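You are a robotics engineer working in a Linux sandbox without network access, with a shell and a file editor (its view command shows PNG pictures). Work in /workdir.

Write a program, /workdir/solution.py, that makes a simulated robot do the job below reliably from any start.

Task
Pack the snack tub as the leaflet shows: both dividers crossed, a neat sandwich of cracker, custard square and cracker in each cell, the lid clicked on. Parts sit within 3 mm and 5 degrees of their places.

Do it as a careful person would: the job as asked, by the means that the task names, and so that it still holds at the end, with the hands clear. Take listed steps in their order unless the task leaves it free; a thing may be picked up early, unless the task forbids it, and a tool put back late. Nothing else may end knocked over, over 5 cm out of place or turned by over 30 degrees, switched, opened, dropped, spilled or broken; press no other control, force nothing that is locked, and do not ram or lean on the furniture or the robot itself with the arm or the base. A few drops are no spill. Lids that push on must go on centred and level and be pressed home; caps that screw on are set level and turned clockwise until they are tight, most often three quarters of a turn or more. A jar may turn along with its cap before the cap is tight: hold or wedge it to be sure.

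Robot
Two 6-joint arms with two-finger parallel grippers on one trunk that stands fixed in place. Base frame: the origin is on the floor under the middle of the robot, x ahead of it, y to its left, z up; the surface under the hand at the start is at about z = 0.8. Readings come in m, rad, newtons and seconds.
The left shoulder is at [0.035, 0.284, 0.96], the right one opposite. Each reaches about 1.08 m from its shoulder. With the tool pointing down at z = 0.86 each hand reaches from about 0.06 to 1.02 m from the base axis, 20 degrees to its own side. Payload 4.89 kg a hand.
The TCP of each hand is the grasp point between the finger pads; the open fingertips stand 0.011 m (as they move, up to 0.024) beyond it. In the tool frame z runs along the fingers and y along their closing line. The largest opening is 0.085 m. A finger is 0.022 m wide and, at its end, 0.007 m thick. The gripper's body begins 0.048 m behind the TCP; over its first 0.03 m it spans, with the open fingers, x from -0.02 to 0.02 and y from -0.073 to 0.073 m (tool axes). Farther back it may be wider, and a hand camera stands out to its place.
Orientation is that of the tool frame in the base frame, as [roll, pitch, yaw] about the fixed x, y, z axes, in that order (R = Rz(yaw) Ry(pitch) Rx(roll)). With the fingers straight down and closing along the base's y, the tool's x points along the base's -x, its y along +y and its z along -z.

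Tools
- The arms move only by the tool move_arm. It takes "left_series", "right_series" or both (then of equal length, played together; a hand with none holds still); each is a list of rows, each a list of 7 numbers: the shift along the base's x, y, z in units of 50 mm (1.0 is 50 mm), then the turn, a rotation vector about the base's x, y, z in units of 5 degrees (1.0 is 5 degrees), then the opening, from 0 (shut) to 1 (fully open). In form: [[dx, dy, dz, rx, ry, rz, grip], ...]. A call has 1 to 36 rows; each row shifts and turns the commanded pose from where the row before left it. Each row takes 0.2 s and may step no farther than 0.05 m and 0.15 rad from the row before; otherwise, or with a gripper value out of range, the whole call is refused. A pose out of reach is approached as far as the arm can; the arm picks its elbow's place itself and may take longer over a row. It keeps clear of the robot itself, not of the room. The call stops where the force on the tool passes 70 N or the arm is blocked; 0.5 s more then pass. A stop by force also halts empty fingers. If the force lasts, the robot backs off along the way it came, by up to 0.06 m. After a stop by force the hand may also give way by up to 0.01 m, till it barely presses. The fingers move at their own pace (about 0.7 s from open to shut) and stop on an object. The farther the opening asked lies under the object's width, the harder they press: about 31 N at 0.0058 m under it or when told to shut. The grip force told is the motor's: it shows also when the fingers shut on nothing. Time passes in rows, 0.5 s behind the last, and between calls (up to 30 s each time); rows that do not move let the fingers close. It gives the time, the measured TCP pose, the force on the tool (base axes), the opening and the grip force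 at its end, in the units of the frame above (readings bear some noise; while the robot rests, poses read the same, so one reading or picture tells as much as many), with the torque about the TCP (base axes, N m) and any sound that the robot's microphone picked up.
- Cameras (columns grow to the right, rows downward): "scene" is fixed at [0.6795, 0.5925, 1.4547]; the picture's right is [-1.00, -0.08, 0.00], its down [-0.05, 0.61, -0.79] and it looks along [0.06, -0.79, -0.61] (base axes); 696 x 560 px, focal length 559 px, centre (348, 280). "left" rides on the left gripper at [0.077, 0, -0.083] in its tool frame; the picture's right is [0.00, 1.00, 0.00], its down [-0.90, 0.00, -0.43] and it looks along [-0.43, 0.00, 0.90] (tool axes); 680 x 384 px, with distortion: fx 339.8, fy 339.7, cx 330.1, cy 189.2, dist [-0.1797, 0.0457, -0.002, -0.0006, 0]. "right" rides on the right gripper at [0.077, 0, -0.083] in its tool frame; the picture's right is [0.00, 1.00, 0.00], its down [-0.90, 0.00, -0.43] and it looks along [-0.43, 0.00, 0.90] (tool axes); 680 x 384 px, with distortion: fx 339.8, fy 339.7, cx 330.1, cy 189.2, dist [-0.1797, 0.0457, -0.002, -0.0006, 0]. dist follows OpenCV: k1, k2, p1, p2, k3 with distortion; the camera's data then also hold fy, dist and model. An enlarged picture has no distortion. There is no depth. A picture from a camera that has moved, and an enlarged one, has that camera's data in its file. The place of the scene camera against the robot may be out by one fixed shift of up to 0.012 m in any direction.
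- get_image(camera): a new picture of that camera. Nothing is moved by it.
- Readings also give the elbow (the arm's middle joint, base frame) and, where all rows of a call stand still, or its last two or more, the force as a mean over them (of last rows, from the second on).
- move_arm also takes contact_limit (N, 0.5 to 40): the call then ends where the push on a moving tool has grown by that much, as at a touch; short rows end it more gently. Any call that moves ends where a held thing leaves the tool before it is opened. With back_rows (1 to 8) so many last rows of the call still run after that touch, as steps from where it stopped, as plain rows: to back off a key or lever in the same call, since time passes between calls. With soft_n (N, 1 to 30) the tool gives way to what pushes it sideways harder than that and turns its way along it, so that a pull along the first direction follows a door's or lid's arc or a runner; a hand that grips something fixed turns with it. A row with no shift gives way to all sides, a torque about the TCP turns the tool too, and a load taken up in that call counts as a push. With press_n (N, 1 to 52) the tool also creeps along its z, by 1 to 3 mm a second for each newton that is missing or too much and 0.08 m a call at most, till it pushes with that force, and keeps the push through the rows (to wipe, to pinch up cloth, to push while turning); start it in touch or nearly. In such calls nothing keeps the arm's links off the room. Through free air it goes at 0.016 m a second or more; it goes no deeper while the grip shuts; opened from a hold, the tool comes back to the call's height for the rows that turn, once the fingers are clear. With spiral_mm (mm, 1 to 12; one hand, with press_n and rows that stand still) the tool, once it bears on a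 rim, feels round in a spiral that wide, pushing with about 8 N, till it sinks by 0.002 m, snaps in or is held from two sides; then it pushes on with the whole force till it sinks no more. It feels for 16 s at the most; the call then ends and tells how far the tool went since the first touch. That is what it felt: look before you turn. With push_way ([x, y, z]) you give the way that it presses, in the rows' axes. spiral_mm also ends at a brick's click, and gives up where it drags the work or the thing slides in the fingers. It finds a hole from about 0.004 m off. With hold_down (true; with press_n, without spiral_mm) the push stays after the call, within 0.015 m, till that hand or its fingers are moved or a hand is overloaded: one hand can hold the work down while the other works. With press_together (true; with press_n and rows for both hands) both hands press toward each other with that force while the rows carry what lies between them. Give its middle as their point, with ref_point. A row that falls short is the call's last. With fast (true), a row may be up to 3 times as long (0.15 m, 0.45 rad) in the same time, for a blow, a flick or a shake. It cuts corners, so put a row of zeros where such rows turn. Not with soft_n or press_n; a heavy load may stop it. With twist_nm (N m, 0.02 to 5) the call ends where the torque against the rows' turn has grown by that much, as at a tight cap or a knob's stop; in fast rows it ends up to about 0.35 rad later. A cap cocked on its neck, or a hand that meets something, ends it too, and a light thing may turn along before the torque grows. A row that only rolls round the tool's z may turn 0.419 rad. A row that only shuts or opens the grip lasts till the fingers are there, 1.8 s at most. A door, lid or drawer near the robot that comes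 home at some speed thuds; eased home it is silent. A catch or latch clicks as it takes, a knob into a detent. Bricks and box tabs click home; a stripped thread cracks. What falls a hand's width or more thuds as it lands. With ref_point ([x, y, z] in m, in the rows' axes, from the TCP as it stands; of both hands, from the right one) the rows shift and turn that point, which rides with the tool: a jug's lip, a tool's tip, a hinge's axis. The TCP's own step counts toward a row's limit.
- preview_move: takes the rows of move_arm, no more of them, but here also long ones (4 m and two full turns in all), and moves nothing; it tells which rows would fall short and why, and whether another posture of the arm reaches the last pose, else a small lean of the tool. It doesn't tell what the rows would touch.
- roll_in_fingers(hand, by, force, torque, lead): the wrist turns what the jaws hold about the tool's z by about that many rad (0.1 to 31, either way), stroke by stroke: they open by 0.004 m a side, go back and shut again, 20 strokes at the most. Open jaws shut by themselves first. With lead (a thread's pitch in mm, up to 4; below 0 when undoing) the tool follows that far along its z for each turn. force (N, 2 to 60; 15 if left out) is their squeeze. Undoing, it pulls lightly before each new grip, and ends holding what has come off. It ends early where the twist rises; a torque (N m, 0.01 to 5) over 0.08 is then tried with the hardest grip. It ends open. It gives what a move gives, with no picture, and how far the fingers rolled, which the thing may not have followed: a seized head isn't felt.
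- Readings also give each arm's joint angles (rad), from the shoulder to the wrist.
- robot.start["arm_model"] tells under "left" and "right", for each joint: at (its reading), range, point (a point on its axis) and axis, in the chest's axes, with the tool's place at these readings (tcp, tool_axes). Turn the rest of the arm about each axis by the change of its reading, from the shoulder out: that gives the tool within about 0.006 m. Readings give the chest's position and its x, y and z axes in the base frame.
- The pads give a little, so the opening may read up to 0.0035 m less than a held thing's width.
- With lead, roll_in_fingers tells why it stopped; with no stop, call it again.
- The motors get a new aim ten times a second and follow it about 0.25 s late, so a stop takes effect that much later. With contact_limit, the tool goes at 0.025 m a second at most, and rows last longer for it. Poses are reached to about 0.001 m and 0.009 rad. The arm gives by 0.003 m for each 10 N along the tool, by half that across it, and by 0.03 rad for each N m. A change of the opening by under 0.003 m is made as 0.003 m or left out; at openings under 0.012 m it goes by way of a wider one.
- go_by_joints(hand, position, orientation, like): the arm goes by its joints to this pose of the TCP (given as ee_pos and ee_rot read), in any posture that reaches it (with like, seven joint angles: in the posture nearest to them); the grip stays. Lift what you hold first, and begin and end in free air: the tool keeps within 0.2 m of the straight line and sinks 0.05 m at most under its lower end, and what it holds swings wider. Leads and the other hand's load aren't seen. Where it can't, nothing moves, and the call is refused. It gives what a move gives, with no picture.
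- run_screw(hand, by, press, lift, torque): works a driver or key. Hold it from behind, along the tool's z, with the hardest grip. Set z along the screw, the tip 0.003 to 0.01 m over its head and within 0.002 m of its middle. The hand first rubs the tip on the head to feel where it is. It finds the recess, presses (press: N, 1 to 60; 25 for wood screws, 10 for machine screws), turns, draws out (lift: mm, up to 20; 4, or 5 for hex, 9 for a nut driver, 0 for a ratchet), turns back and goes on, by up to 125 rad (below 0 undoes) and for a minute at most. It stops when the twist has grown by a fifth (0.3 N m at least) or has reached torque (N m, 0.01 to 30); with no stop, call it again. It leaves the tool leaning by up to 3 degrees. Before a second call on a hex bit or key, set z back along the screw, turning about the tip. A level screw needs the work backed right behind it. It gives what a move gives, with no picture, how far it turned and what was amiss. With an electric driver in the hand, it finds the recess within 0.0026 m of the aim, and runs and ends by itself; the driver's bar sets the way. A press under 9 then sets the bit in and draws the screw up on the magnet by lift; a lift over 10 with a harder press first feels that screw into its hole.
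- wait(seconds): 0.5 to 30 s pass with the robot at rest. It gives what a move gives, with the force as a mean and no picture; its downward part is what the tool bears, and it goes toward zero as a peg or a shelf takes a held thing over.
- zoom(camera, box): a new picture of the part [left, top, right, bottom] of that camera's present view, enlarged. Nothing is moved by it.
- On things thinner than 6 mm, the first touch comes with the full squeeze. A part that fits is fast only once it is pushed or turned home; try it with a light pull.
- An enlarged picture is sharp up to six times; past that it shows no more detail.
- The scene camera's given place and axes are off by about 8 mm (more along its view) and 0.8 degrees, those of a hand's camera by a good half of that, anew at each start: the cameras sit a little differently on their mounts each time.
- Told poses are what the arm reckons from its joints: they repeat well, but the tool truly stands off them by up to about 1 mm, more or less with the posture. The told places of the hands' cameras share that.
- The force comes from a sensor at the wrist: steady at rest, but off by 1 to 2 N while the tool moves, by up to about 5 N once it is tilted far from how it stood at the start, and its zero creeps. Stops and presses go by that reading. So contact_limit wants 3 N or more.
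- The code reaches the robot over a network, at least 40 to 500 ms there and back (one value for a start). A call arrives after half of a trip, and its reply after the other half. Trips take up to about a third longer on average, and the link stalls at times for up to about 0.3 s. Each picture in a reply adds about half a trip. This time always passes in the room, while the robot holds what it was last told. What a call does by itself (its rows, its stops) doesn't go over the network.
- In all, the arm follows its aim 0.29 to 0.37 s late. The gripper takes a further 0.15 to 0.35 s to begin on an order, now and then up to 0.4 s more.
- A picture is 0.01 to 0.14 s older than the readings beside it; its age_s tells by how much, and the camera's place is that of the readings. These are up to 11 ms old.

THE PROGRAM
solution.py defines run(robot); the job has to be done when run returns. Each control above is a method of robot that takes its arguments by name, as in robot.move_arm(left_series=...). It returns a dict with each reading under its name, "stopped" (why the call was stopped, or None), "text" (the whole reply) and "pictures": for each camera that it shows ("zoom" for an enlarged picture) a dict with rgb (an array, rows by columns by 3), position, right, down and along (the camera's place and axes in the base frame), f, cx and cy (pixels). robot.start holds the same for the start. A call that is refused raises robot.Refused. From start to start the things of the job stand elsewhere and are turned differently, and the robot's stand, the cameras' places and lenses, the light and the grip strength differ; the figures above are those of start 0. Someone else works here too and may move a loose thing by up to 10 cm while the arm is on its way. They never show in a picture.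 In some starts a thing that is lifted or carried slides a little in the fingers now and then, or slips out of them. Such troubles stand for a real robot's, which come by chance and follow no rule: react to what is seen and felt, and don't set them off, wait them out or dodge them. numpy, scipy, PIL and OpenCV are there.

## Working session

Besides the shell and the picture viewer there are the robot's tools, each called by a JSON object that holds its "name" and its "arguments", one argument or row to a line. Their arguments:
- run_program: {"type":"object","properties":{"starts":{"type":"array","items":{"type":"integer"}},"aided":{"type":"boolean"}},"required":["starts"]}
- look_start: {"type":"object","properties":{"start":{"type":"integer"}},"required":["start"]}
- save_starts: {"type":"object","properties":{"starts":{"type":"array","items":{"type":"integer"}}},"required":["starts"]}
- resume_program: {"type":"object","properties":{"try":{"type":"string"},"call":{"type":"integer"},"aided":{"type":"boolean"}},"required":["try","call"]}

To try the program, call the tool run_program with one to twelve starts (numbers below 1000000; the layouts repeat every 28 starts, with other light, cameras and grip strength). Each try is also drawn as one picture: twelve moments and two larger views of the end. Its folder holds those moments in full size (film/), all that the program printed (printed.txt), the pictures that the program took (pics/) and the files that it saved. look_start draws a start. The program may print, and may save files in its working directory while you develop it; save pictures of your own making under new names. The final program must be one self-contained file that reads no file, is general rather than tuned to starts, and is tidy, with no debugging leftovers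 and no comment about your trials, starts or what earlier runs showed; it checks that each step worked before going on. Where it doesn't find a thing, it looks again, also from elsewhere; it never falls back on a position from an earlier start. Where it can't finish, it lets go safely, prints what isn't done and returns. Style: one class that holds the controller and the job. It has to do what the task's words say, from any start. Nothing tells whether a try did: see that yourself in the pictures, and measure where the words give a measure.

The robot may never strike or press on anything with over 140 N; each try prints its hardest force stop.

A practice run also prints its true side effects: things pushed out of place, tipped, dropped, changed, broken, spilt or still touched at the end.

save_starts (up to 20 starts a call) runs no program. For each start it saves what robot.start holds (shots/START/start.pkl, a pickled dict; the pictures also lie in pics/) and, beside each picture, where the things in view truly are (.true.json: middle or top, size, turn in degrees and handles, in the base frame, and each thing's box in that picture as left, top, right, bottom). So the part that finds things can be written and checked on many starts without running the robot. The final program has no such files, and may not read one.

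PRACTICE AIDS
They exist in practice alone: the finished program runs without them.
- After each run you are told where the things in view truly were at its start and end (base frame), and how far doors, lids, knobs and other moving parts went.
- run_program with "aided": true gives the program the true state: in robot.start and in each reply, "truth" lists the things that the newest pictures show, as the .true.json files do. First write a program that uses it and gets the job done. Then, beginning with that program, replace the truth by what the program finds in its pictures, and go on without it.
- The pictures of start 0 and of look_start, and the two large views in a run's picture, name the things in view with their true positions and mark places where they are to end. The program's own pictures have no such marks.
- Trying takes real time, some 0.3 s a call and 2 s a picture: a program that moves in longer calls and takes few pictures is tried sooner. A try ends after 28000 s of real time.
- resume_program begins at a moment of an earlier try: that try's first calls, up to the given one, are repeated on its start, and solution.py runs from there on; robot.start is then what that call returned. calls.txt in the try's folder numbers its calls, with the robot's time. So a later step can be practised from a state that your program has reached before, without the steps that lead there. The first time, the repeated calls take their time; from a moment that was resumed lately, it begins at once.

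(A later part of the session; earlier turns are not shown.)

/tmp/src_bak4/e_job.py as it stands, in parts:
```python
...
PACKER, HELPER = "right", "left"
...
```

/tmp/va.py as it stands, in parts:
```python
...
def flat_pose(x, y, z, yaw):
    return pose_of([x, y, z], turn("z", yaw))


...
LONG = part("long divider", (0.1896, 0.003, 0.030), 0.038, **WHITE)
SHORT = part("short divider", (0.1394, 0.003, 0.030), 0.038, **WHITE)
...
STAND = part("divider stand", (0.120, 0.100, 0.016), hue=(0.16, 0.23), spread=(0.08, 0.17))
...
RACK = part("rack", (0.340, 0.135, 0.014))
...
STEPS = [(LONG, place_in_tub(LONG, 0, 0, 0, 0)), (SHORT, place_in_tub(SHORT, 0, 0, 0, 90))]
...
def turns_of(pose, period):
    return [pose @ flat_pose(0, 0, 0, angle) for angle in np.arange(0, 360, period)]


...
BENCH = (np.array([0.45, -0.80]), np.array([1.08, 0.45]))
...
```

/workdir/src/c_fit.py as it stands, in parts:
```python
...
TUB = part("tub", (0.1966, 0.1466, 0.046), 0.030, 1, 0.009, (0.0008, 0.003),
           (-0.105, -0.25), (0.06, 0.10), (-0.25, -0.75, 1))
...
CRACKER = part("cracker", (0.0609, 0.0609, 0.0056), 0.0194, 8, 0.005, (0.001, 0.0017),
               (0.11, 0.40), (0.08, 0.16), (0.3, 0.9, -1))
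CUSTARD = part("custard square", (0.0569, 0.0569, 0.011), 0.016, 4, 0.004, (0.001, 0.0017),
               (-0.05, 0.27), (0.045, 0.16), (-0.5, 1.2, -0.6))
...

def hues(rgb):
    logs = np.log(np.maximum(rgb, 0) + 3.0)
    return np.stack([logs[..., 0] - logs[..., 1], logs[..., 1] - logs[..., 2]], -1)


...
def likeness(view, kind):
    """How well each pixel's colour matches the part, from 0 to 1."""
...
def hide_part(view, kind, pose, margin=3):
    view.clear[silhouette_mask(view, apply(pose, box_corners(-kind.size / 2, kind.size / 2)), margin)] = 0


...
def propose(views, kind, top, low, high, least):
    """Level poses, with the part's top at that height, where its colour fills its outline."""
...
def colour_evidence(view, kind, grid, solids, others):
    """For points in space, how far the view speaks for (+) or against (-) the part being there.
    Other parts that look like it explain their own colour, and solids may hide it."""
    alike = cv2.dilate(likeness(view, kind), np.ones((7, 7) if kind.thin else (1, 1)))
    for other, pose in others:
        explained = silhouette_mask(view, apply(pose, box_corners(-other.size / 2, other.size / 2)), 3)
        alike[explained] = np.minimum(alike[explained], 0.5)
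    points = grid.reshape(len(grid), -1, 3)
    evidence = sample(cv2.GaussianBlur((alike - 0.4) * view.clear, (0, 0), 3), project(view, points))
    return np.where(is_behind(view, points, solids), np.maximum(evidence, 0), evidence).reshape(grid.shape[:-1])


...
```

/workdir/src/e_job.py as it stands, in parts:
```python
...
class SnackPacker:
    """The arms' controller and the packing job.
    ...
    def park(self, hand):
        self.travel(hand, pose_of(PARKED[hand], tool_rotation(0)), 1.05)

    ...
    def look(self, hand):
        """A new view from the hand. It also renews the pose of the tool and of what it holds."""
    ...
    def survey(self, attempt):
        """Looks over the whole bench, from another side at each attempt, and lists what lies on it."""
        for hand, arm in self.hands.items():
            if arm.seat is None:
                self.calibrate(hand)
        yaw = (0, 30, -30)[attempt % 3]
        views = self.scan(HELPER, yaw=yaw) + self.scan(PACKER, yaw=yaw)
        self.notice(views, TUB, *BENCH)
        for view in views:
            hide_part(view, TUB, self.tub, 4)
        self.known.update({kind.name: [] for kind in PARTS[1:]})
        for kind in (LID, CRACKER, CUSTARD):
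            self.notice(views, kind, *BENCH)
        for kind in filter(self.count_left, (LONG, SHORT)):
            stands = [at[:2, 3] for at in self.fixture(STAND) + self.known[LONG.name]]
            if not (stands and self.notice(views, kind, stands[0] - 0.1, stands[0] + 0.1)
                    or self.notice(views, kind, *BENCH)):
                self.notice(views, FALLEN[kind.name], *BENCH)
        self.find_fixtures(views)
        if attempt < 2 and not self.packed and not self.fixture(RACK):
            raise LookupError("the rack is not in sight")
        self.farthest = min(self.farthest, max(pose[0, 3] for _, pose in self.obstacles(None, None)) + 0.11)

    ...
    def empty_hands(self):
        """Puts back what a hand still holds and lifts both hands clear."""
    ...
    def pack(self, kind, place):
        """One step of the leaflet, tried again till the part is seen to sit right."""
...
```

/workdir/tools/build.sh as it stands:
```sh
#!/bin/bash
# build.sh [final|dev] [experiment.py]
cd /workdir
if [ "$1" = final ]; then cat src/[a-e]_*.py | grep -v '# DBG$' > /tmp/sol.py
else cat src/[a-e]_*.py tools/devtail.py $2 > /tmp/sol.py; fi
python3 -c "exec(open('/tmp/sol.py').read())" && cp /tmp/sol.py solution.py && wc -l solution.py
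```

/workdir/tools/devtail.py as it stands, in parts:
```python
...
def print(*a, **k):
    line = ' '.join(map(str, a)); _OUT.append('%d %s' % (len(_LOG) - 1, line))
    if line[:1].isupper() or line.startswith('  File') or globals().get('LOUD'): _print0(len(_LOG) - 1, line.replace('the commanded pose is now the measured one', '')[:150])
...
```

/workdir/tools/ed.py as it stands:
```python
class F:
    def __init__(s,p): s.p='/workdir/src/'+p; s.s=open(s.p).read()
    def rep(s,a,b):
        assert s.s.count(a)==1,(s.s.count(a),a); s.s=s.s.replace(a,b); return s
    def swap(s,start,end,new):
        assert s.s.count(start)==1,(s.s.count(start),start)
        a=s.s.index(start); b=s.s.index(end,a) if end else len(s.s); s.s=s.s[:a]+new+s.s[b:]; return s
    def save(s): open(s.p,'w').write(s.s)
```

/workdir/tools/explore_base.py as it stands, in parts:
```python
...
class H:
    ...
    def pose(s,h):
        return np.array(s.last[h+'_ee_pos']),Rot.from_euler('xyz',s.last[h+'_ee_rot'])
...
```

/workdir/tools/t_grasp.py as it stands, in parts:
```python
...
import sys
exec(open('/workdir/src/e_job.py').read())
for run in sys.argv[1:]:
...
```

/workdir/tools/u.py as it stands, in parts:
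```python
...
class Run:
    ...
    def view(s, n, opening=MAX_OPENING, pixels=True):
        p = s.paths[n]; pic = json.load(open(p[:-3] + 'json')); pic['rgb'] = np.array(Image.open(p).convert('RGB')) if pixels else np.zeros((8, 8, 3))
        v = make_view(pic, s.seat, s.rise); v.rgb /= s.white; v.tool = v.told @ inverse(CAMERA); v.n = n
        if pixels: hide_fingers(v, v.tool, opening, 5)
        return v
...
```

```bash
cd /workdir/tools; cat > /tmp/e5.py <<'EOF'
from ed import F
F('c_fit.py').rep('''def hues(rgb):''', '''def in_shade(kind):
    """The same food with the warmer colour that it has on a face turned from the light."""
    return SimpleNamespace(**{**vars(kind), "name": "shaded " + kind.name, "hue": kind.hue + (0.04, 0.12)})


def hues(rgb):''').rep('''    alike = cv2.dilate(likeness(view, kind), np.ones((7, 7) if kind.thin else (1, 1)))
''', '''    alike = cv2.dilate(likeness(view, kind), np.ones((7, 7) if kind.thin else (1, 1)))
    if kind in (CRACKER, CUSTARD):
        alike = np.maximum(alike, likeness(view, in_shade(kind)))
''').save()
F('c_fit.py').rep("if kind in (CRACKER, CUSTARD):", "if kind.period == 90.0:").save()
EOF
PYTHONPATH=.:$PYTHONPATH python3 /tmp/e5.py; ./build.sh final; cat x_resume.py; python3 - <<'EOF'
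exec(open('u.py').read())
np.set_printoptions(suppress=True, precision=3)
r = Run('067_start248'); tub = flat_pose(.827, -.078, .823, 7)
for ids in ((818, 820, 822, 824), (892, 894, 896, 898), [n for n in r.ids if n > 910][:4]):
    V = [r.view(n) for n in ids]
    for v in V: hide_part(v, TUB, tub, 4)
    for kind in (CUSTARD, in_shade(CUSTARD), CRACKER):
        print(ids[0], kind.name, [(round(s, 2), *p[:2, 3].round(3).tolist()) for s, p in propose(V, kind, kind.top, *BENCH, 0.05)][:7])
EOF
awk '$4=="wait"{print $1}' ../runs/067_start248/calls.txt | tr '\n' ' ' | cut -c1-600
```

```text
1932 solution.py
def experiment(robot):
    """goes on with the job from a resumed moment: N steps are packed"""
    P=SnackPacker(robot); P.packed=list(STEPS[:N])
    for h in P.hands: P.hands[h].opening=P.reply[h+'_gripper_width']
    P.empty_hands(); P.survey(0)
    P.known[TUB.name]=[max(turns_of(P.tub,180),key=lambda p:p[0,1])]
    for kind,place in STEPS[N:N+MORE]:
        if len(P.packed)>N or not P.sits_right(kind,place): P.pack(kind,place)
        P.packed.append((kind,place))
818 custard square [(0.27, 0.797, -0.185), (0.13, 1.049, 0.133), (0.1, 1.037, 0.211), (0.08, 1.009, 0.111)]
818 shaded custard square [(0.31, 0.795, -0.181), (0.24, 1.027, 0.111), (0.15, 1.067, 0.143), (0.11, 1.037, 0.211), (0.11, 1.005, 0.071), (0.1, 0.993, 0.147)]
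818 cracker [(0.81, 0.659, 0.241), (0.8, 0.661, 0.153), (0.8, 0.587, 0.237), (0.79, 0.591, 0.149), (0.43, 1.023, -0.611), (0.39, 1.039, -0.265), (0.39, 1.045, -0.017)]
892 custard square [(0.17, 0.797, -0.183), (0.1, 1.033, 0.115), (0.1, 1.051, 0.209), (0.08, 1.073, 0.155), (0.07, 1.079, 0.249), (0.05, 0.995, 0.077)]
892 shaded custard square [(0.26, 1.015, 0.109), (0.22, 1.053, 0.229), (0.21, 1.057, 0.127), (0.09, 1.007, 0.155), (0.07, 1.063, 0.077), (0.07, 1.009, 0.209), (0.06, 0.789, -0.193)]
892 cracker [(0.76, 0.663, 0.153), (0.46, 1.047, -0.009), (0.39, 1.039, -0.239), (0.35, 1.039, -0.303), (0.34, 1.031, -0.503), (0.28, 1.043, -0.059), (0.26, 1.039, -0.183)]
925 custard square [(0.24, 0.795, -0.189), (0.13, 1.043, 0.205), (0.13, 1.035, 0.121), (0.13, 1.063, 0.269), (0.08, 1.067, 0.161), (0.06, 1.055, 0.341), (0.05, 0.993, 0.101)]
925 shaded custard square [(0.25, 1.013, 0.111), (0.24, 1.055, 0.131), (0.19, 1.063, 0.271), (0.18, 1.043, 0.205), (0.17, 0.791, -0.189), (0.06, 1.001, 0.157), (0.06, 1.065, 0.085)]
925 cracker [(0.82, 0.659, 0.243), (0.81, 0.661, 0.153), (0.81, 0.587, 0.239), (0.79, 0.591, 0.151), (0.41, 1.043, -0.013), (0.39, 1.039, -0.253), (0.37, 1.021, -0.641)]
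1 2 3 6 7 8 649 650 651 735 736 737 738 739 740 741 742 743 746 747 748 813 814 815 818 819 820 845 846 847 850 851 852 877 878 879 882 883 884 909 910 911 914 915 916 941 942 943 946 947 948 973 974 975 978 979 980 1005 1006 1007 1010 1011 1012 1037 1038 1039 1042 1043 1044 1069 1070 1071 1074 1075 1076 1101 1102 1103 1106 1107 1108 1133 1134 1135 1138 1139 1140 1143 1144 1145 1148 1149 1150 
```

```bash
cd /workdir/tools; cat > /tmp/e6.py <<'EOF'
from ed import F
F('e_job.py').rep('''        for kind in filter(self.count_left, (LONG, SHORT)):
''', '''        for kind in filter(self.count_left, (CRACKER, CUSTARD)):
            if not self.known[kind.name]:
                # Food that stands on edge shows only as a patch of its colour, which is worth a closer look.
                patches = propose(views, kind, kind.top, *BENCH, 0.1)
                self.known[kind.name] = [pose for _, pose in patches if pose[0, 3] < self.farthest][:1]
        for kind in filter(self.count_left, (LONG, SHORT)):
''').save()
EOF
PYTHONPATH=.:$PYTHONPATH python3 /tmp/e6.py; cat > /tmp/x.py <<'EOF'

def experiment(robot):
    P = SnackPacker(robot); P.packed = list(STEPS[:9])
    for h in P.hands: P.hands[h].opening = P.reply[h + '_gripper_width']
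    P.fixtures = {RACK.name: (RACK, flat_pose(0.627, 0.104, 0.807, 92.6)), STAND.name: (STAND, flat_pose(0.817, -0.2715, 0.808, -102))}
    P.farthest = 0.955
    P.empty_hands(); P.survey(0)
    P.known[TUB.name] = [max(turns_of(P.tub, 180), key=lambda p: p[0, 1])]
    for kind, place in STEPS[9:10]:
        P.pack(kind, place); P.packed.append((kind, place))
    P.park(PACKER)
EOF
./build.sh dev /tmp/x.py; sed -n 728,736p ../runs/067_start248/calls.txt
```

```text
2011 solution.py
728 1434.4 s move_arm
729 1436.2 s move_arm
730 1437.2 s move_arm
731 1438.3 s move_arm
732 1440.0 s move_arm
733 1440.3 s get_image
734 1444.2 s move_arm
735 1445.4 s wait
736 1446.7 s wait
```

{"name": "resume_program", "arguments": {
  "try": "067_start248",
  "call": 751,
  "aided": true
}}

```text
start 248: the program ran to its end; ended at 1729 s after 137 calls; force stops 0; side effects: none; picture: runs/068_start248/film.png
truly, at the start (base frame, m): snack tub middle [0.84, -0.073, 0.823], turned 7.0 degrees; long divider middle [0.844, -0.277, 0.823], turned -102.0 degrees; short divider middle [0.79, -0.266, 0.823], turned -102.0 degrees; plain cracker middle [0.586, 0.238, 0.817], turned -86.0 degrees; plain cracker middle [0.656, 0.241, 0.817], turned -86.0 degrees; custard square middle [0.672, -0.134, 0.813], turned -90.0 degrees; plain cracker middle [0.59, 0.148, 0.817], turned -88.0 degrees; plain cracker middle [0.66, 0.151, 0.817], turned -90.0 degrees; custard square middle [0.697, -0.256, 0.813], turned 59.0 degrees; plain cracker middle [0.594, 0.058, 0.817], turned -88.0 degrees; plain cracker middle [0.664, 0.061, 0.817], turned -90.0 degrees; custard square middle [0.604, -0.134, 0.813], turned -93.0 degrees; plain cracker middle [0.598, -0.032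, 0.817], turned -85.0 degrees; plain cracker middle [0.668, -0.028, 0.817], turned -87.0 degrees; custard square middle [0.563, -0.285, 0.811], turned 180.0 degrees; snack tub lid middle [0.833, 0.219, 0.814], turned -83.0 degrees
truly, at the end (base frame, m): snack tub middle [0.827, -0.078, 0.823], turned 7.0 degrees; long divider middle [0.827, -0.078, 0.819], turned 6.0 degrees; short divider middle [0.828, -0.078, 0.819], turned -83.0 degrees; plain cracker middle [0.586, 0.238, 0.817], turned -86.0 degrees; plain cracker middle [0.656, 0.241, 0.817], turned -86.0 degrees; custard square middle [0.88, -0.109, 0.815], turned -174.0 degrees; plain cracker middle [0.59, 0.148, 0.817], turned -88.0 degrees; plain cracker middle [0.66, 0.151, 0.817], turned -90.0 degrees; custard square middle [0.783, -0.119, 0.815], turned 96.0 degrees; plain cracker middle [0.776, -0.048, 0.807], turned -84.0 degrees; plain cracker middle [0.784, -0.119, 0.807], turned -173.0 degrees; custard square middle [0.872, -0.038, 0.815], turned -84.0 degrees; plain cracker middle [0.873, -0.037, 0.807], turned -84.0 degrees; plain cracker middle [0.879, -0.108, 0.807], turned -173.0 degrees; custard square middle [0.776, -0.048, 0.815], turned -84.0 degrees; snack tub lid middle [0.833, 0.219, 0.814], turned -83.0 degrees
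```

```bash
cd /workdir/tools && ./build.sh final && awk 'length>120' ../solution.py | wc -l; grep -c DBG ../solution.py; wc -l ../solution.py; cp ../solution.py final_v5.py; diff final_v4.py final_v5.py; python3 -c "import ast;ast.parse(open('/workdir/solution.py').read())"
```

```text
1937 solution.py
0
0
1937 ../solution.py
272a273,277
> def in_shade(kind):
>     """The same food with the warmer colour that it has on a face turned from the light."""
>     return SimpleNamespace(**{**vars(kind), "name": "shaded " + kind.name, "hue": kind.hue + (0.04, 0.12)})
> 
> 
591a597,598
>     if kind.period == 90.0:
>         alike = np.maximum(alike, likeness(view, in_shade(kind)))
1172a1180,1184
>         for kind in filter(self.count_left, (CRACKER, CUSTARD)):
>             if not self.known[kind.name]:
>                 # Food that stands on edge shows only as a patch of its colour, which is worth a closer look.
>                 patches = propose(views, kind, kind.top, *BENCH, 0.1)
>                 self.known[kind.name] = [pose for _, pose in patches if pose[0, 3] < self.farthest][:1]
```

{"name": "run_program", "arguments": {
  "starts": [300,301,302,303,304,305,306,307,308,309]
}}

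```text
start 300: the program ran to its end; ended at 1848 s after 905 calls; force stops 0; side effects: none; picture: runs/069_start300/film.png
truly, at the start (base frame, m): snack tub middle [0.916, -0.12, 0.823], turned 84.0 degrees; long divider middle [0.948, -0.361, 0.823], turned -77.0 degrees; short divider middle [0.894, -0.374, 0.823], turned -77.0 degrees; plain cracker middle [0.703, 0.234, 0.817], turned -90.0 degrees; plain cracker middle [0.773, 0.232, 0.817], turned -90.0 degrees; custard square middle [0.772, -0.215, 0.813], turned -90.0 degrees; plain cracker middle [0.701, 0.144, 0.817], turned -93.0 degrees; plain cracker middle [0.771, 0.142, 0.817], turned -94.0 degrees; custard square middle [0.773, -0.389, 0.81], turned 24.0 degrees; plain cracker middle [0.699, 0.054, 0.817], turned -92.0 degrees; plain cracker middle [0.769, 0.052, 0.817], turned -94.0 degrees; custard square middle [0.69, -0.221, 0.813], turned 116.0 degrees; plain cracker middle [0.696, -0.036, 0.817], turned -89.0 degrees; plain cracker middle [0.766, -0.038, 0.817], turned -91.0 degrees; custard square middle [0.704, -0.306, 0.813], turned -92.0 degrees; snack tub lid middle [0.909, 0.121, 0.814], turned -86.0 degrees
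truly, at the end (base frame, m): snack tub middle [0.891, -0.159, 0.823], turned 94.0 degrees; short divider middle [0.892, -0.159, 0.819], turned 4.0 degrees; plain cracker middle [0.853, -0.113, 0.823], turned -86.0 degrees; plain cracker middle [0.859, -0.21, 0.807], turned -86.0 degrees; plain cracker middle [0.851, -0.113, 0.807], turned -86.0 degrees; custard square middle [0.852, -0.112, 0.815], turned 94.0 degrees; snack tub lid middle [0.891, -0.159, 0.852], turned -86.0 degrees
The tub is packed and its lid is on.

start 301: the program ran to its end; ended at 1920 s after 1033 calls; force stops 0; side effects: none; picture: runs/069_start301/film.png
truly, at the start (base frame, m): snack tub middle [0.847, -0.159, 0.823], turned -92.0 degrees; long divider middle [0.825, -0.401, 0.823], turned -101.0 degrees; short divider middle [0.77, -0.391, 0.823], turned -101.0 degrees; plain cracker middle [0.61, 0.207, 0.817], turned -91.0 degrees; plain cracker middle [0.68, 0.203, 0.817], turned -91.0 degrees; custard square middle [0.614, -0.226, 0.813], turned 162.0 degrees; plain cracker middle [0.605, 0.117, 0.817], turned -94.0 degrees; plain cracker middle [0.675, 0.113, 0.817], turned -95.0 degrees; custard square middle [0.582, -0.309, 0.813], turned 179.0 degrees; plain cracker middle [0.6, 0.027, 0.817], turned -93.0 degrees; plain cracker middle [0.67, 0.024, 0.817], turned -95.0 degrees; custard square middle [0.675, -0.319, 0.813], turned 140.0 degrees; plain cracker middle [0.596, -0.063, 0.817], turned -91.0 degrees; plain cracker middle [0.665, -0.066, 0.817], turned -92.0 degrees; custard square middle [0.668, -0.445, 0.805], turned -75.0 degrees; snack tub lid middle [0.842, 0.143, 0.814], turned -78.0 degrees
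truly, at the end (base frame, m): snack tub middle [0.848, -0.159, 0.823], turned -93.0 degrees; long divider middle [0.849, -0.16, 0.819], turned -93.0 degrees; short divider middle [0.848, -0.159, 0.819], turned -3.0 degrees; plain cracker middle [0.814, -0.109, 0.823], turned -93.0 degrees; plain cracker middle [0.811, -0.205, 0.807], turned -93.0 degrees; custard square middle [0.814, -0.109, 0.815], turned 177.0 degrees; plain cracker middle [0.882, -0.209, 0.807], turned -92.0 degrees; custard square middle [0.886, -0.113, 0.815], turned 177.0 degrees; plain cracker middle [0.813, -0.109, 0.807], turned -93.0 degrees; plain cracker middle [0.886, -0.113, 0.807], turned -93.0 degrees; snack tub lid middle [0.848, -0.159, 0.852], turned -93.0 degrees; custard board middle [0.638, -0.28, 0.804], turned -90.0 degrees; divider holder middle [0.797, -0.396, 0.808], turned -101.0 degrees
Looking again: the custard square has moved.
The tub is packed and its lid is on.

start 302: the program ran to its end; ended at 2291 s after 1244 calls; force stops 0; side effects: none; picture: runs/069_start302/film.png
truly, at the start (base frame, m): snack tub middle [0.947, -0.182, 0.823], turned -124.0 degrees; long divider middle [0.959, -0.46, 0.823], turned -60.0 degrees; short divider middle [0.91, -0.488, 0.823], turned -60.0 degrees; plain cracker middle [0.691, 0.105, 0.817], turned -90.0 degrees; plain cracker middle [0.761, 0.103, 0.817], turned -90.0 degrees; custard square middle [0.773, -0.288, 0.813], turned -87.0 degrees; plain cracker middle [0.688, 0.016, 0.817], turned -93.0 degrees; plain cracker middle [0.758, 0.013, 0.817], turned -94.0 degrees; custard square middle [0.794, -0.542, 0.805], turned -162.0 degrees; plain cracker middle [0.686, -0.074, 0.817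], turned -92.0 degrees; plain cracker middle [0.756, -0.077, 0.817], turned -94.0 degrees; custard square middle [0.678, -0.3, 0.813], turned 29.0 degrees; plain cracker middle [0.683, -0.164, 0.817], turned -89.0 degrees; plain cracker middle [0.753, -0.167, 0.817], turned -91.0 degrees; custard square middle [0.71, -0.383, 0.813], turned -89.0 degrees; snack tub lid middle [0.916, 0.08, 0.814], turned -109.0 degrees
truly, at the end (base frame, m): snack tub middle [0.885, -0.196, 0.823], turned -79.0 degrees; short divider middle [0.885, -0.196, 0.819], turned 12.0 degrees; plain cracker middle [0.839, -0.156, 0.823], turned -78.0 degrees; custard square middle [0.859, -0.251, 0.815], turned -168.0 degrees; plain cracker middle [0.84, -0.156, 0.807], turned -78.0 degrees; custard square middle [0.84, -0.155, 0.815], turned 11.0 degrees; plain cracker middle [0.859, -0.25, 0.807], turned -79.0 degrees; snack tub lid middle [0.885, -0.196, 0.852], turned -79.0 degrees; custard board middle [0.742, -0.335, 0.804], turned -87.0 degrees
Looking again: the arm was stopped: stopped in row 5 (right hand): the held thing left the tool; the commanded pose is now the measured one.
Looking again: the fingers closed to 0 mm on the long divider.
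Looking again: the fingers closed to 0 mm on the long divider.
Looking again: the custard square has moved.
The tub is packed and its lid is on.

start 303: the program ran to its end; ended at 1728 s after 953 calls; force stops 0; side effects: none; picture: runs/069_start303/film.png
truly, at the start (base frame, m): snack tub middle [0.812, -0.229, 0.823], turned -90.0 degrees; long divider middle [0.854, -0.464, 0.823], turned -113.0 degrees; short divider middle [0.803, -0.442, 0.823], turned -113.0 degrees; plain cracker middle [0.603, 0.108, 0.817], turned -93.0 degrees; plain cracker middle [0.672, 0.103, 0.817], turned -93.0 degrees; custard square middle [0.701, -0.371, 0.813], turned -89.0 degrees; plain cracker middle [0.596, 0.018, 0.817], turned -95.0 degrees; plain cracker middle [0.666, 0.013, 0.817], turned -97.0 degrees; custard square middle [0.696, -0.485, 0.812], turned 47.0 degrees; plain cracker middle [0.589, -0.071, 0.817], turned -95.0 degrees; plain cracker middle [0.659, -0.077, 0.817], turned -97.0 degrees; custard square middle [0.604, -0.334, 0.813], turned -93.0 degrees; plain cracker middle [0.583, -0.161, 0.817], turned -92.0 degrees; plain cracker middle [0.652, -0.166, 0.817], turned -94.0 degrees; custard square middle [0.569, -0.435, 0.813], turned 72.0 degrees; snack tub lid middle [0.812, 0.02, 0.814], turned -90.0 degrees
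truly, at the end (base frame, m): snack tub middle [0.812, -0.229, 0.823], turned -90.0 degrees; long divider middle [0.813, -0.229, 0.819], turned -90.0 degrees; short divider middle [0.813, -0.229, 0.819], turned 0.0 degrees; plain cracker middle [0.776, -0.181, 0.823], turned -90.0 degrees; custard square middle [0.849, -0.181, 0.815], turned -90.0 degrees; plain cracker middle [0.776, -0.181, 0.807], turned -90.0 degrees; custard square middle [0.776, -0.181, 0.815], turned 90.0 degrees; plain cracker middle [0.775, -0.277, 0.807], turned -90.0 degrees; plain cracker middle [0.848, -0.278, 0.807], turned -90.0 degrees; plain cracker middle [0.848, -0.18, 0.823], turned -90.0 degrees; plain cracker middle [0.848, -0.181, 0.807], turned -90.0 degrees; custard square middle [0.777, -0.278, 0.815], turned 90.0 degrees; snack tub lid middle [0.812, -0.229, 0.852], turned -90.0 degrees; custard board middle [0.638, -0.38, 0.804], turned -90.0 degrees
Looking again: the long divider slipped out of the fingers.
Looking again: the arm was stopped: stopped in row 3 (right hand): the held thing left the tool; the commanded pose is now the measured one.
The tub is packed and its lid is on.

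start 304: the program ran to its end; ended at 1806 s after 1017 calls; force stops 0; side effects: none; picture: runs/069_start304/film.png
truly, at the start (base frame, m): snack tub middle [0.84, -0.073, 0.823], turned 7.0 degrees; long divider middle [0.844, -0.277, 0.823], turned -102.0 degrees; short divider middle [0.79, -0.266, 0.823], turned -102.0 degrees; plain cracker middle [0.586, 0.238, 0.817], turned -86.0 degrees; plain cracker middle [0.656, 0.241, 0.817], turned -86.0 degrees; custard square middle [0.672, -0.134, 0.813], turned -90.0 degrees; plain cracker middle [0.59, 0.148, 0.817], turned -88.0 degrees; plain cracker middle [0.66, 0.151, 0.817], turned -90.0 degrees; custard square middle [0.697, -0.256, 0.813], turned 59.0 degrees; plain cracker middle [0.594, 0.058, 0.817], turned -88.0 degrees; plain cracker middle [0.664, 0.061, 0.817], turned -90.0 degrees; custard square middle [0.604, -0.134, 0.813], turned -93.0 degrees; plain cracker middle [0.598, -0.032, 0.817], turned -85.0 degrees; plain cracker middle [0.668, -0.028, 0.817], turned -87.0 degrees; custard square middle [0.563, -0.285, 0.811], turned 180.0 degrees; snack tub lid middle [0.833, 0.219, 0.814], turned -83.0 degrees
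truly, at the end (base frame, m): snack tub middle [0.825, -0.077, 0.823], turned 7.0 degrees; long divider middle [0.826, -0.078, 0.819], turned 7.0 degrees; plain cracker middle [0.774, -0.047, 0.823], turned -83.0 degrees; plain cracker middle [0.781, -0.118, 0.823], turned -83.0 degrees; custard square middle [0.781, -0.119, 0.815], turned 96.0 degrees; plain cracker middle [0.773, -0.047, 0.807], turned -84.0 degrees; plain cracker middle [0.781, -0.12, 0.807], turned -174.0 degrees; custard square middle [0.87, -0.036, 0.815], turned -84.0 degrees; plain cracker middle [0.869, -0.037, 0.807], turned -83.0 degrees; custard square middle [0.773, -0.046, 0.815], turned -173.0 degrees; snack tub lid middle [0.825, -0.077, 0.852], turned -173.0 degrees; torn margarine pouch middle [0.696, -0.7, 0.804], its own corners [[0.778, -0.771, 0.802], [0.75, -0.617, 0.82], [0.62, -0.628, 0.802], [0.635, -0.789, 0.802]], 100% lying open
Looking again: the arm was stopped: stopped in row 6 (right hand): the held thing left the tool; the commanded pose is now the measured one.
Looking again: the arm was stopped: stopped in row 14 (right hand): the held thing left the tool; the commanded pose is now the measured one.
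The tub is packed and its lid is on.

start 305: the program ran to its end; ended at 1599 s after 924 calls; force stops 0; side effects: none; picture: runs/069_start305/film.png
truly, at the start (base frame, m): snack tub middle [0.967, -0.089, 0.823], turned 25.0 degrees; long divider middle [0.978, -0.33, 0.823], turned -58.0 degrees; short divider middle [0.93, -0.359, 0.823], turned -58.0 degrees; plain cracker middle [0.712, 0.21, 0.817], turned -94.0 degrees; plain cracker middle [0.781, 0.203, 0.817], turned -94.0 degrees; custard square middle [0.776, -0.282, 0.813], turned -4.0 degrees; plain cracker middle [0.702, 0.121, 0.817], turned -97.0 degrees; plain cracker middle [0.772, 0.114, 0.817], turned -98.0 degrees; custard square middle [0.706, -0.375, 0.813], turned -104.0 degrees; plain cracker middle [0.693, 0.031, 0.817], turned -96.0 degrees; plain cracker middle [0.763, 0.024, 0.817], turned -98.0 degrees; custard square middle [0.807, -0.351, 0.813], turned 93.0 degrees; plain cracker middle [0.684, -0.058, 0.817], turned -93.0 degrees; plain cracker middle [0.754, -0.066, 0.817], turned -95.0 degrees; custard square middle [0.683, -0.236, 0.813], turned 127.0 degrees; snack tub lid middle [0.922, 0.208, 0.814], turned -93.0 degrees
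truly, at the end (base frame, m): snack tub middle [0.893, -0.131, 0.823], turned 105.0 degrees; plain cracker middle [0.845, -0.093, 0.823], turned -76.0 degrees; plain cracker middle [0.846, -0.093, 0.807], turned -75.0 degrees; plain cracker middle [0.915, -0.075, 0.807], turned -75.0 degrees; custard square middle [0.846, -0.093, 0.815], turned 105.0 degrees; snack tub lid middle [0.893, -0.131, 0.852], turned -75.0 degrees
The tub is packed and its lid is on.

start 306: the program ran to its end; ended at 1597 s after 920 calls; force stops 0; side effects: none; picture: runs/069_start306/film.png
truly, at the start (base frame, m): snack tub middle [0.852, -0.089, 0.823], turned -86.0 degrees; long divider middle [0.908, -0.334, 0.823], turned -64.0 degrees; short divider middle [0.857, -0.359, 0.823], turned -64.0 degrees; plain cracker middle [0.64, 0.198, 0.817], turned -87.0 degrees; plain cracker middle [0.71, 0.2, 0.817], turned -87.0 degrees; custard square middle [0.679, -0.176, 0.813], turned -70.0 degrees; plain cracker middle [0.642, 0.108, 0.817], turned -89.0 degrees; plain cracker middle [0.712, 0.11, 0.817], turned -91.0 degrees; custard square middle [0.747, -0.279, 0.813], turned -12.0 degrees; plain cracker middle [0.645, 0.018, 0.817], turned -89.0 degrees; plain cracker middle [0.715, 0.02, 0.817], turned -91.0 degrees; custard square middle [0.642, -0.282, 0.813], turned -76.0 degrees; plain cracker middle [0.648, -0.072, 0.817], turned -86.0 degrees; plain cracker middle [0.718, -0.07, 0.817], turned -88.0 degrees; custard square middle [0.75, -0.39, 0.805], turned 179.0 degrees; snack tub lid middle [0.866, 0.2, 0.814], turned -77.0 degrees
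truly, at the end (base frame, m): snack tub middle [0.852, -0.09, 0.823], turned -86.0 degrees; short divider middle [0.852, -0.089, 0.819], turned 4.0 degrees; plain cracker middle [0.82, -0.14, 0.823], turned -86.0 degrees; plain cracker middle [0.812, -0.044, 0.823], turned -86.0 degrees; plain cracker middle [0.812, -0.045, 0.807], turned -86.0 degrees; plain cracker middle [0.82, -0.141, 0.807], turned -85.0 degrees; custard square middle [0.813, -0.044, 0.815], turned -86.0 degrees; custard square middle [0.82, -0.14, 0.815], turned -176.0 degrees; snack tub lid middle [0.852, -0.09, 0.852], turned -86.0 degrees; custard board middle [0.688, -0.23, 0.804], turned -90.0 degrees
Looking again: the lid has moved.
The tub is packed and its lid is on.

start 307: the program ran to its end; ended at 1753 s after 905 calls; force stops 0; side effects: none; picture: runs/069_start307/film.png
truly, at the start (base frame, m): snack tub middle [0.855, -0.182, 0.823], turned -88.0 degrees; long divider middle [0.853, -0.394, 0.823], turned -54.0 degrees; short divider middle [0.808, -0.427, 0.823], turned -54.0 degrees; plain cracker middle [0.584, 0.165, 0.817], turned -82.0 degrees; plain cracker middle [0.653, 0.173, 0.817], turned -82.0 degrees; custard square middle [0.593, -0.287, 0.813], turned 104.0 degrees; plain cracker middle [0.594, 0.076, 0.817], turned -85.0 degrees; plain cracker middle [0.664, 0.084, 0.817], turned -86.0 degrees; custard square middle [0.679, -0.273, 0.813], turned 94.0 degrees; plain cracker middle [0.604, -0.014, 0.817], turned -84.0 degrees; plain cracker middle [0.674, -0.006, 0.817], turned -86.0 degrees; custard square middle [0.592, -0.498, 0.805], turned 7.0 degrees; plain cracker middle [0.614, -0.103, 0.817], turned -81.0 degrees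; plain cracker middle [0.684, -0.095, 0.817], turned -83.0 degrees; custard square middle [0.679, -0.49, 0.805], turned 140.0 degrees; snack tub lid middle [0.83, 0.114, 0.814], turned -86.0 degrees
truly, at the end (base frame, m): snack tub middle [0.856, -0.18, 0.823], turned -88.0 degrees; short divider middle [0.856, -0.18, 0.819], turned 3.0 degrees; plain cracker middle [0.818, -0.133, 0.823], turned -88.0 degrees; custard square middle [0.889, -0.131, 0.815], turned 93.0 degrees; plain cracker middle [0.818, -0.134, 0.807], turned -88.0 degrees; plain cracker middle [0.889, -0.131, 0.807], turned -88.0 degrees; custard square middle [0.817, -0.134, 0.815], turned -178.0 degrees; snack tub lid middle [0.856, -0.18, 0.852], turned -88.0 degrees; custard board middle [0.636, -0.313, 0.804], turned -86.0 degrees
Looking again: the custard square has moved.
The tub is packed and its lid is on.

start 308: the program ran to its end; ended at 1547 s after 887 calls; force stops 0; side effects: none; picture: runs/069_start308/film.png
truly, at the start (base frame, m): snack tub middle [0.894, -0.205, 0.823], turned 91.0 degrees; long divider middle [0.891, -0.437, 0.823], turned -104.0 degrees; short divider middle [0.836, -0.424, 0.823], turned -104.0 degrees; plain cracker middle [0.662, 0.111, 0.817], turned -90.0 degrees; plain cracker middle [0.732, 0.109, 0.817], turned -90.0 degrees; custard square middle [0.649, -0.247, 0.813], turned -93.0 degrees; plain cracker middle [0.66, 0.021, 0.817], turned -92.0 degrees; plain cracker middle [0.73, 0.019, 0.817], turned -93.0 degrees; custard square middle [0.74, -0.354, 0.813], turned -19.0 degrees; plain cracker middle [0.658, -0.069, 0.817], turned -92.0 degrees; plain cracker middle [0.728, -0.071, 0.817], turned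 -93.0 degrees; custard square middle [0.718, -0.471, 0.805], turned 70.0 degrees; plain cracker middle [0.657, -0.159, 0.817], turned -89.0 degrees; plain cracker middle [0.727, -0.161, 0.817], turned -90.0 degrees; custard square middle [0.759, -0.254, 0.813], turned 168.0 degrees; snack tub lid middle [0.898, 0.083, 0.814], turned -87.0 degrees
truly, at the end (base frame, m): snack tub middle [0.894, -0.205, 0.823], turned 91.0 degrees; plain cracker middle [0.857, -0.158, 0.823], turned -89.0 degrees; plain cracker middle [0.856, -0.157, 0.807], turned -89.0 degrees; plain cracker middle [0.928, -0.156, 0.807], turned -89.0 degrees; plain cracker middle [0.931, -0.253, 0.807], turned -89.0 degrees; snack tub lid middle [0.894, -0.205, 0.852], turned -89.0 degrees; custard board middle [0.684, -0.316, 0.804], turned -93.0 degrees
The tub is packed and its lid is on.

start 309: the program ran to its end; ended at 1778 s after 918 calls; force stops 0; side effects: none; picture: runs/069_start309/film.png
truly, at the start (base frame, m): snack tub middle [0.826, -0.005, 0.823], turned -91.0 degrees; long divider middle [0.862, -0.26, 0.823], turned -76.0 degrees; short divider middle [0.808, -0.273, 0.823], turned -76.0 degrees; plain cracker middle [0.601, 0.276, 0.817], turned -91.0 degrees; plain cracker middle [0.671, 0.273, 0.817], turned -91.0 degrees; custard square middle [0.665, -0.358, 0.805], turned -91.0 degrees; plain cracker middle [0.597, 0.186, 0.817], turned -93.0 degrees; plain cracker middle [0.667, 0.183, 0.817], turned -95.0 degrees; custard square middle [0.704, -0.236, 0.813], turned -90.0 degrees; plain cracker middle [0.594, 0.096, 0.817], turned -93.0 degrees; plain cracker middle [0.664, 0.093, 0.817], turned -95.0 degrees; custard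 square middle [0.573, -0.104, 0.813], turned -38.0 degrees; plain cracker middle [0.59, 0.006, 0.817], turned -90.0 degrees; plain cracker middle [0.66, 0.003, 0.817], turned -92.0 degrees; custard square middle [0.625, -0.218, 0.813], turned -79.0 degrees; snack tub lid middle [0.801, 0.238, 0.814], turned -94.0 degrees
truly, at the end (base frame, m): snack tub middle [0.799, -0.052, 0.823], turned -90.0 degrees; long divider middle [0.799, -0.052, 0.819], turned -90.0 degrees; short divider middle [0.8, -0.052, 0.819], turned 0.0 degrees; plain cracker middle [0.764, -0.1, 0.823], turned -91.0 degrees; plain cracker middle [0.764, -0.004, 0.823], turned -90.0 degrees; custard square middle [0.763, -0.1, 0.815], turned -90.0 degrees; plain cracker middle [0.765, -0.003, 0.807], turned -90.0 degrees; plain cracker middle [0.834, -0.1, 0.807], turned -90.0 degrees; custard square middle [0.763, -0.003, 0.815], turned 0.0 degrees; plain cracker middle [0.763, -0.1, 0.807], turned -90.0 degrees; custard square middle [0.837, -0.1, 0.815], turned -90.0 degrees; snack tub lid middle [0.799, -0.052, 0.852], turned -90.0 degrees; torn margarine pouch middle [0.696, -0.7, 0.804], its own corners [[0.778, -0.771, 0.802], [0.75, -0.617, 0.82], [0.62, -0.628, 0.802], [0.635, -0.789, 0.802]], 100% lying open
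Looking again: the tub has moved.
The tub is packed and its lid is on.
```

```bash
cd /workdir/tools; cat t_end.py; echo ------; cat t_checks.py; echo ------; cat t_meas.py | head -80; ls ../runs/069_start300; ls ../runs/069_start300/film
```

```text
import numpy as np
E = {
59: "T .907 -.133 -89; c .872 -.182 .823 -88; c .872 -.181 .807 -88; c .869 -.085 .807 -88; u .872 -.182 .815 -179; L .907 -.133 .852 -89",
61: "T .896 -.24 -86; c .864 -.291 .823 4; c .929 -.189 .823 -86; u .929 -.189 .815 4; c .864 -.291 .807 -86; c .929 -.188 .807 -86; u .865 -.291 .815 94; L .896 -.24 .852 -86",
64: "T .845 -.096 -80; d .844 -.095 .819 9; c .817 -.15 .823 -80; c .802 -.055 .823 -80; c .817 -.15 .807 -80; u .801 -.054 .815 -81; c .802 -.054 .807 -80; u .818 -.15 .815 10; L .845 -.096 .852 -81",
67: "T .848 -.248 -82; c .819 -.3 .823 -82; u .891 -.291 .815 -82; c .819 -.301 .807 -82; c .89 -.291 .807 -82; u .82 -.3 .815 8; L .848 -.248 .852 -82",
68: "T .884 -.198 97; d .884 -.199 .819 -83; d .884 -.199 .819 7; c .842 -.155 .823 -83; u .844 -.154 .815 -173; u .915 -.146 .815 97; c .843 -.154 .807 -83; c .915 -.146 .807 -83; L .884 -.198 .852 -83",
69: "T .901 -.272 -88; c .866 -.322 .823 -89; c .862 -.226 .823 -88; c .935 -.224 .823 -88; c .938 -.319 .807 -88; c .867 -.322 .807 -88; c .935 -.222 .807 -88; u .867 -.323 .815 -88; L .901 -.272 .852 -88",
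70: "T .857 -.228 166; c .895 -.274 .823 -14; c .895 -.276 .807 -105; c .912 -.204 .807 -14; u .914 -.203 .815 -14; c .819 -.181 .807 -14; u .896 -.274 .815 -104; L .857 -.228 .852 166",
71: "T .881 -.138 -91; d .882 -.138 .819 -91; d .881 -.138 .819 -1; c .846 -.089 .823 -91; u .917 -.187 .815 -91; c .843 -.186 .807 -91; u .846 -.089 .815 -90; c .917 -.186 .807 -91; c .846 -.089 .807 -90; u .845 -.185 .815 89; L .881 -.138 .852 -91",
72: "T .861 -.203 -91; c .826 -.154 .823 -91; u .898 -.156 .815 179; c .826 -.154 .807 -91; c .895 -.252 .807 -91; c .825 -.251 .807 -91; c .899 -.156 .807 -91; u .826 -.155 .815 89; L .861 -.203 .852 -91",
73: "T .876 -.185 -87; d .876 -.185 .819 -87; d .875 -.185 .819 3; c .837 -.138 .823 -86; u .842 -.235 .815 93; c .915 -.231 .823 -86; c .91 -.135 .823 -86; c .837 -.139 .807 -87; u .909 -.135 .815 -176; c .909 -.135 .807 -86; u .838 -.139 .815 -87; L .876 -.185 .852 -87",
}
for s, text in E.items():
    rows = [r.split() for r in text.split(";")]
    x, y, yaw = map(float, rows[0][1:]); a = np.radians(yaw); R = np.array([[np.cos(a), np.sin(a)], [-np.sin(a), np.cos(a)]])
    out = []
    for k, *v in rows[1:]:
        px, py, pz, pyaw = map(float, v); l = R @ [px - x, py - y]
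        e = np.linalg.norm(abs(l) - [0.0485, 0.036] if k in "cu" else l) * 1e3
        out.append((e, abs((pyaw - yaw + 45) % 90 - 45), k))
    print(s, len(out), "parts  max %.1f mm  %.0f deg |" % (max(o[0] for o in out), max(o[1] for o in out)), " ".join("%s%.1f" % (o[2], o[0]) for o in out))
------
"""collect the check views of the unaided runs, with what lies at each place"""
exec(open('u.py').read())
from multiprocessing import Pool
TUBS = {'052_start59': (.907, -.133, -89), '052_start61': (.896, -.24, -86), '052_start64': (.845, -.096, -80), '052_start67': (.848, -.248, -82), '052_start68': (.884, -.198, 97),
        '052_start69': (.901, -.272, -88), '052_start70': (.857, -.228, 166), '052_start71': (.881, -.138, -91), '052_start72': (.861, -.203, -91), '052_start73': (.876, -.185, -87),
        '053_start56': (.893, -.204, 91), '053_start57': (.798, -.016, -92), '053_start58': (.89, -.089, -81), '053_start60': (.855, -.124, -90), '053_start62': (.85, -.095, -75),
        '053_start63': (.899, -.182, -88), '053_start65': (.833, -.233, -88), '053_start66': (.867, -.166, -93), '053_start74': (.881, -.228, -87), '053_start101': (.884, -.177, -77)}
def one(name):
    x, y, yaw = TUBS[name]; r = Run(name); ids = r.ids
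    tub = max(turns_of(flat_pose(x, y, 0.823, yaw), 180), key=lambda p: p[0, 1])
    aims = [apply(r.view(n, pixels=False).told, [0, 0, 0.24]) for n in ids]
    pairs = [i for i in range(len(ids) - 1) if abs(aims[i][2] - 0.823) < 0.006 and np.linalg.norm(aims[i] - aims[i + 1]) < 0.02 and np.linalg.norm(aims[i][:2] - [x, y]) < 0.02
             and abs(tool_yaw(r.view(ids[i], pixels=False).tool) - tool_yaw(r.view(ids[i + 1], pixels=False).tool)) > 30]
    out, k, used = [], 2, -5
    for i in pairs:
        if i <= used + 1 or k > 13: continue
        used = i; V = [r.view(n) for n in ids[i:i + 2]]; fit = fit_pose(V, TUB, tub, LEVEL, 0.006, 2)
        if fit.support < 0.5: continue
        for v in V: v.screens = [(kd, fit.pose @ pl) for kd, pl in STEPS[:2]]
        kind, place = STEPS[k]; goal = fit.pose @ place
        f = fit_loose(V, kind, goal, 0.004, 5); off = inverse(goal) @ f.pose
        top = apply(goal, plane_grid((-.026, -.026), (.026, .026), .002, kind.size[2] / 2))
        H = np.concatenate([sample(hues(cv2.GaussianBlur(v.rgb, (0, 0), 1.0)), project(v, top)).reshape(-1, 2) for v in V])
        there = f.support > 0.7 and abs(off[2, 3]) < 0.003 and (np.median(H[:, 0]) > 0.025) == (kind is CRACKER)
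        score = max([sc for sc, p in propose(V, kind, kind.top, goal[:2, 3] - 0.03, goal[:2, 3] + 0.03, 0.05)] + [0])
        out.append(dict(run=name, ids=ids[i:i + 2], tub=fit.pose, k=k, there=there, off=off, support=f.support, strength=f.strength, score=score, H=np.percentile(H, [10, 50, 90], axis=0)))
        k += there
    return out
if __name__ == '__main__':
    with Pool(2) as p: R = p.map(one, TUBS, 1)
    pickle.dump(R, open('/tmp/checks.pkl', 'wb'))
    for rows in R:
        T = [q for q in rows if q['there']]; C = [q for q in T if STEPS[q['k']][0] is CRACKER]; U = [q for q in T if STEPS[q['k']][0] is CUSTARD]
        print(rows[0]['run'][4:], 'n', len(T), 'max %.1f mm' % max(np.linalg.norm(q['off'][:2, 3]) * 1e3 for q in T), '| crk score %.2f' % min(q['score'] for q in C), min(C, key=lambda q: q['score'])['H'].T.round(2).tolist(),
              '| cus %.2f' % min(q['score'] for q in U) if U else '', min(U, key=lambda q: q['score'])['H'].T.round(2).tolist() if U else '', '| str %.2f' % min(q['strength'] for q in T))
------
"""calibrate from a run's saved pictures, then measure every food part in the last check views before it is covered"""
import glob, json, sys, io, contextlib, numpy as np, cv2
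from PIL import Image
exec(open('/workdir/solution.py').read())
with contextlib.redirect_stdout(io.StringIO()):
    from t_end import E
num = lambda p: int(p.split('/')[-1].split('_')[0])
def view_of(path, seat=np.eye(4), rise=0.0, white=1.0, pixels=True):
    pic = json.load(open(path[:-3] + 'json'))
    pic['rgb'] = np.array(Image.open(path).convert('RGB')) if pixels else np.zeros((8, 8, 3))
    v = make_view(pic, seat, rise); v.rgb /= white
    if pixels: hide_fingers(v, v.told @ inverse(CAMERA), MAX_OPENING, 8)
    return v
tiles = []
for s, text in E.items():
    x, y, yaw = map(float, text.split(";")[0].split()[1:])
    paths = sorted(glob.glob(f'../runs/052_start{s}/pics/*_right.png'), key=num)
    paths = [p for p in paths if num(p) > 0]
    cal = [view_of(p) for p in paths[:11]]
    white = table_colour(cal[:2])
    c = cal[2]; middle = apply(c.pose, [0, 0, 0.20]); middle[2] = CRACKER.top
    solved = solve_seat(cal[2:] + cal[:2], middle)
    h = solved.points[abs(solved.points[:, 2] - CRACKER.top) < 0.006, 2]; rise = CRACKER.top - np.median(h)
    # pairs of check views: consecutive pictures that both aim at the tub from 0.24 m
    aims = [apply(view_of(p, pixels=False).pose, [0, 0, 0.24]) for p in paths]
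    pairs = [i for i in range(len(paths) - 1) if abs(aims[i][2] - 0.823) < 0.008 and np.linalg.norm(aims[i] - aims[i + 1]) < 0.02 and np.linalg.norm(aims[i][:2] - [x, y]) < 0.03]
    res = {}; tub = flat_pose(x, y, 0.823, yaw); best = None
    for i in pairs[::-1]:
        V = [view_of(p, solved.seat, rise, white) for p in paths[i:i + 2]]
        fit = fit_pose(V, TUB, tub, LEVEL, 0.006, 2)
        if fit.support < 0.6: continue
        for v in V: v.screens = [(k, fit.pose @ pl) for k, pl in STEPS[:2]]
        for k, (kind, place) in list(enumerate(STEPS))[2:14]:
            if k in res or (k < 10 and k + 4 not in res): continue
            goal = fit.pose @ place
            f = fit_loose(V, kind, goal, 0.004, 5); off = inverse(goal) @ f.pose
            alike = np.mean([sample(likeness(v, kind), project(v, apply(goal, plane_grid((-.02, -.02), (.02, .02), .004, kind.size[2] / 2)))).mean() for v in V])
            if f.support > 0.7 and abs(off[2, 3]) < 0.0025 and alike > 0.5:
                res[k] = (gap(f.pose, goal) * 1e3, abs(wrap(yaw_of(off), 90)))
                if k == 13 and best is None: best = V[0], fit.pose
        if len(res) == 12: break
    A = np.array(list(res.values()))
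    print(s, "n=%d max %.1f mm %.1f deg |" % (len(res), *A.max(0)), " ".join("%.1f" % res[k][0] if k in res else "-" for k in range(2, 14)), flush=True)
calls.txt
film
film.png
pics
printed.txt
solution.py
00_0s.png
01_50s.png
02_95s.png
03_187s.png
04_301s.png
05_463s.png
06_640s.png
07_877s.png
08_1085s.png
09_1343s.png
10_1569s.png
11_1848s.png
```

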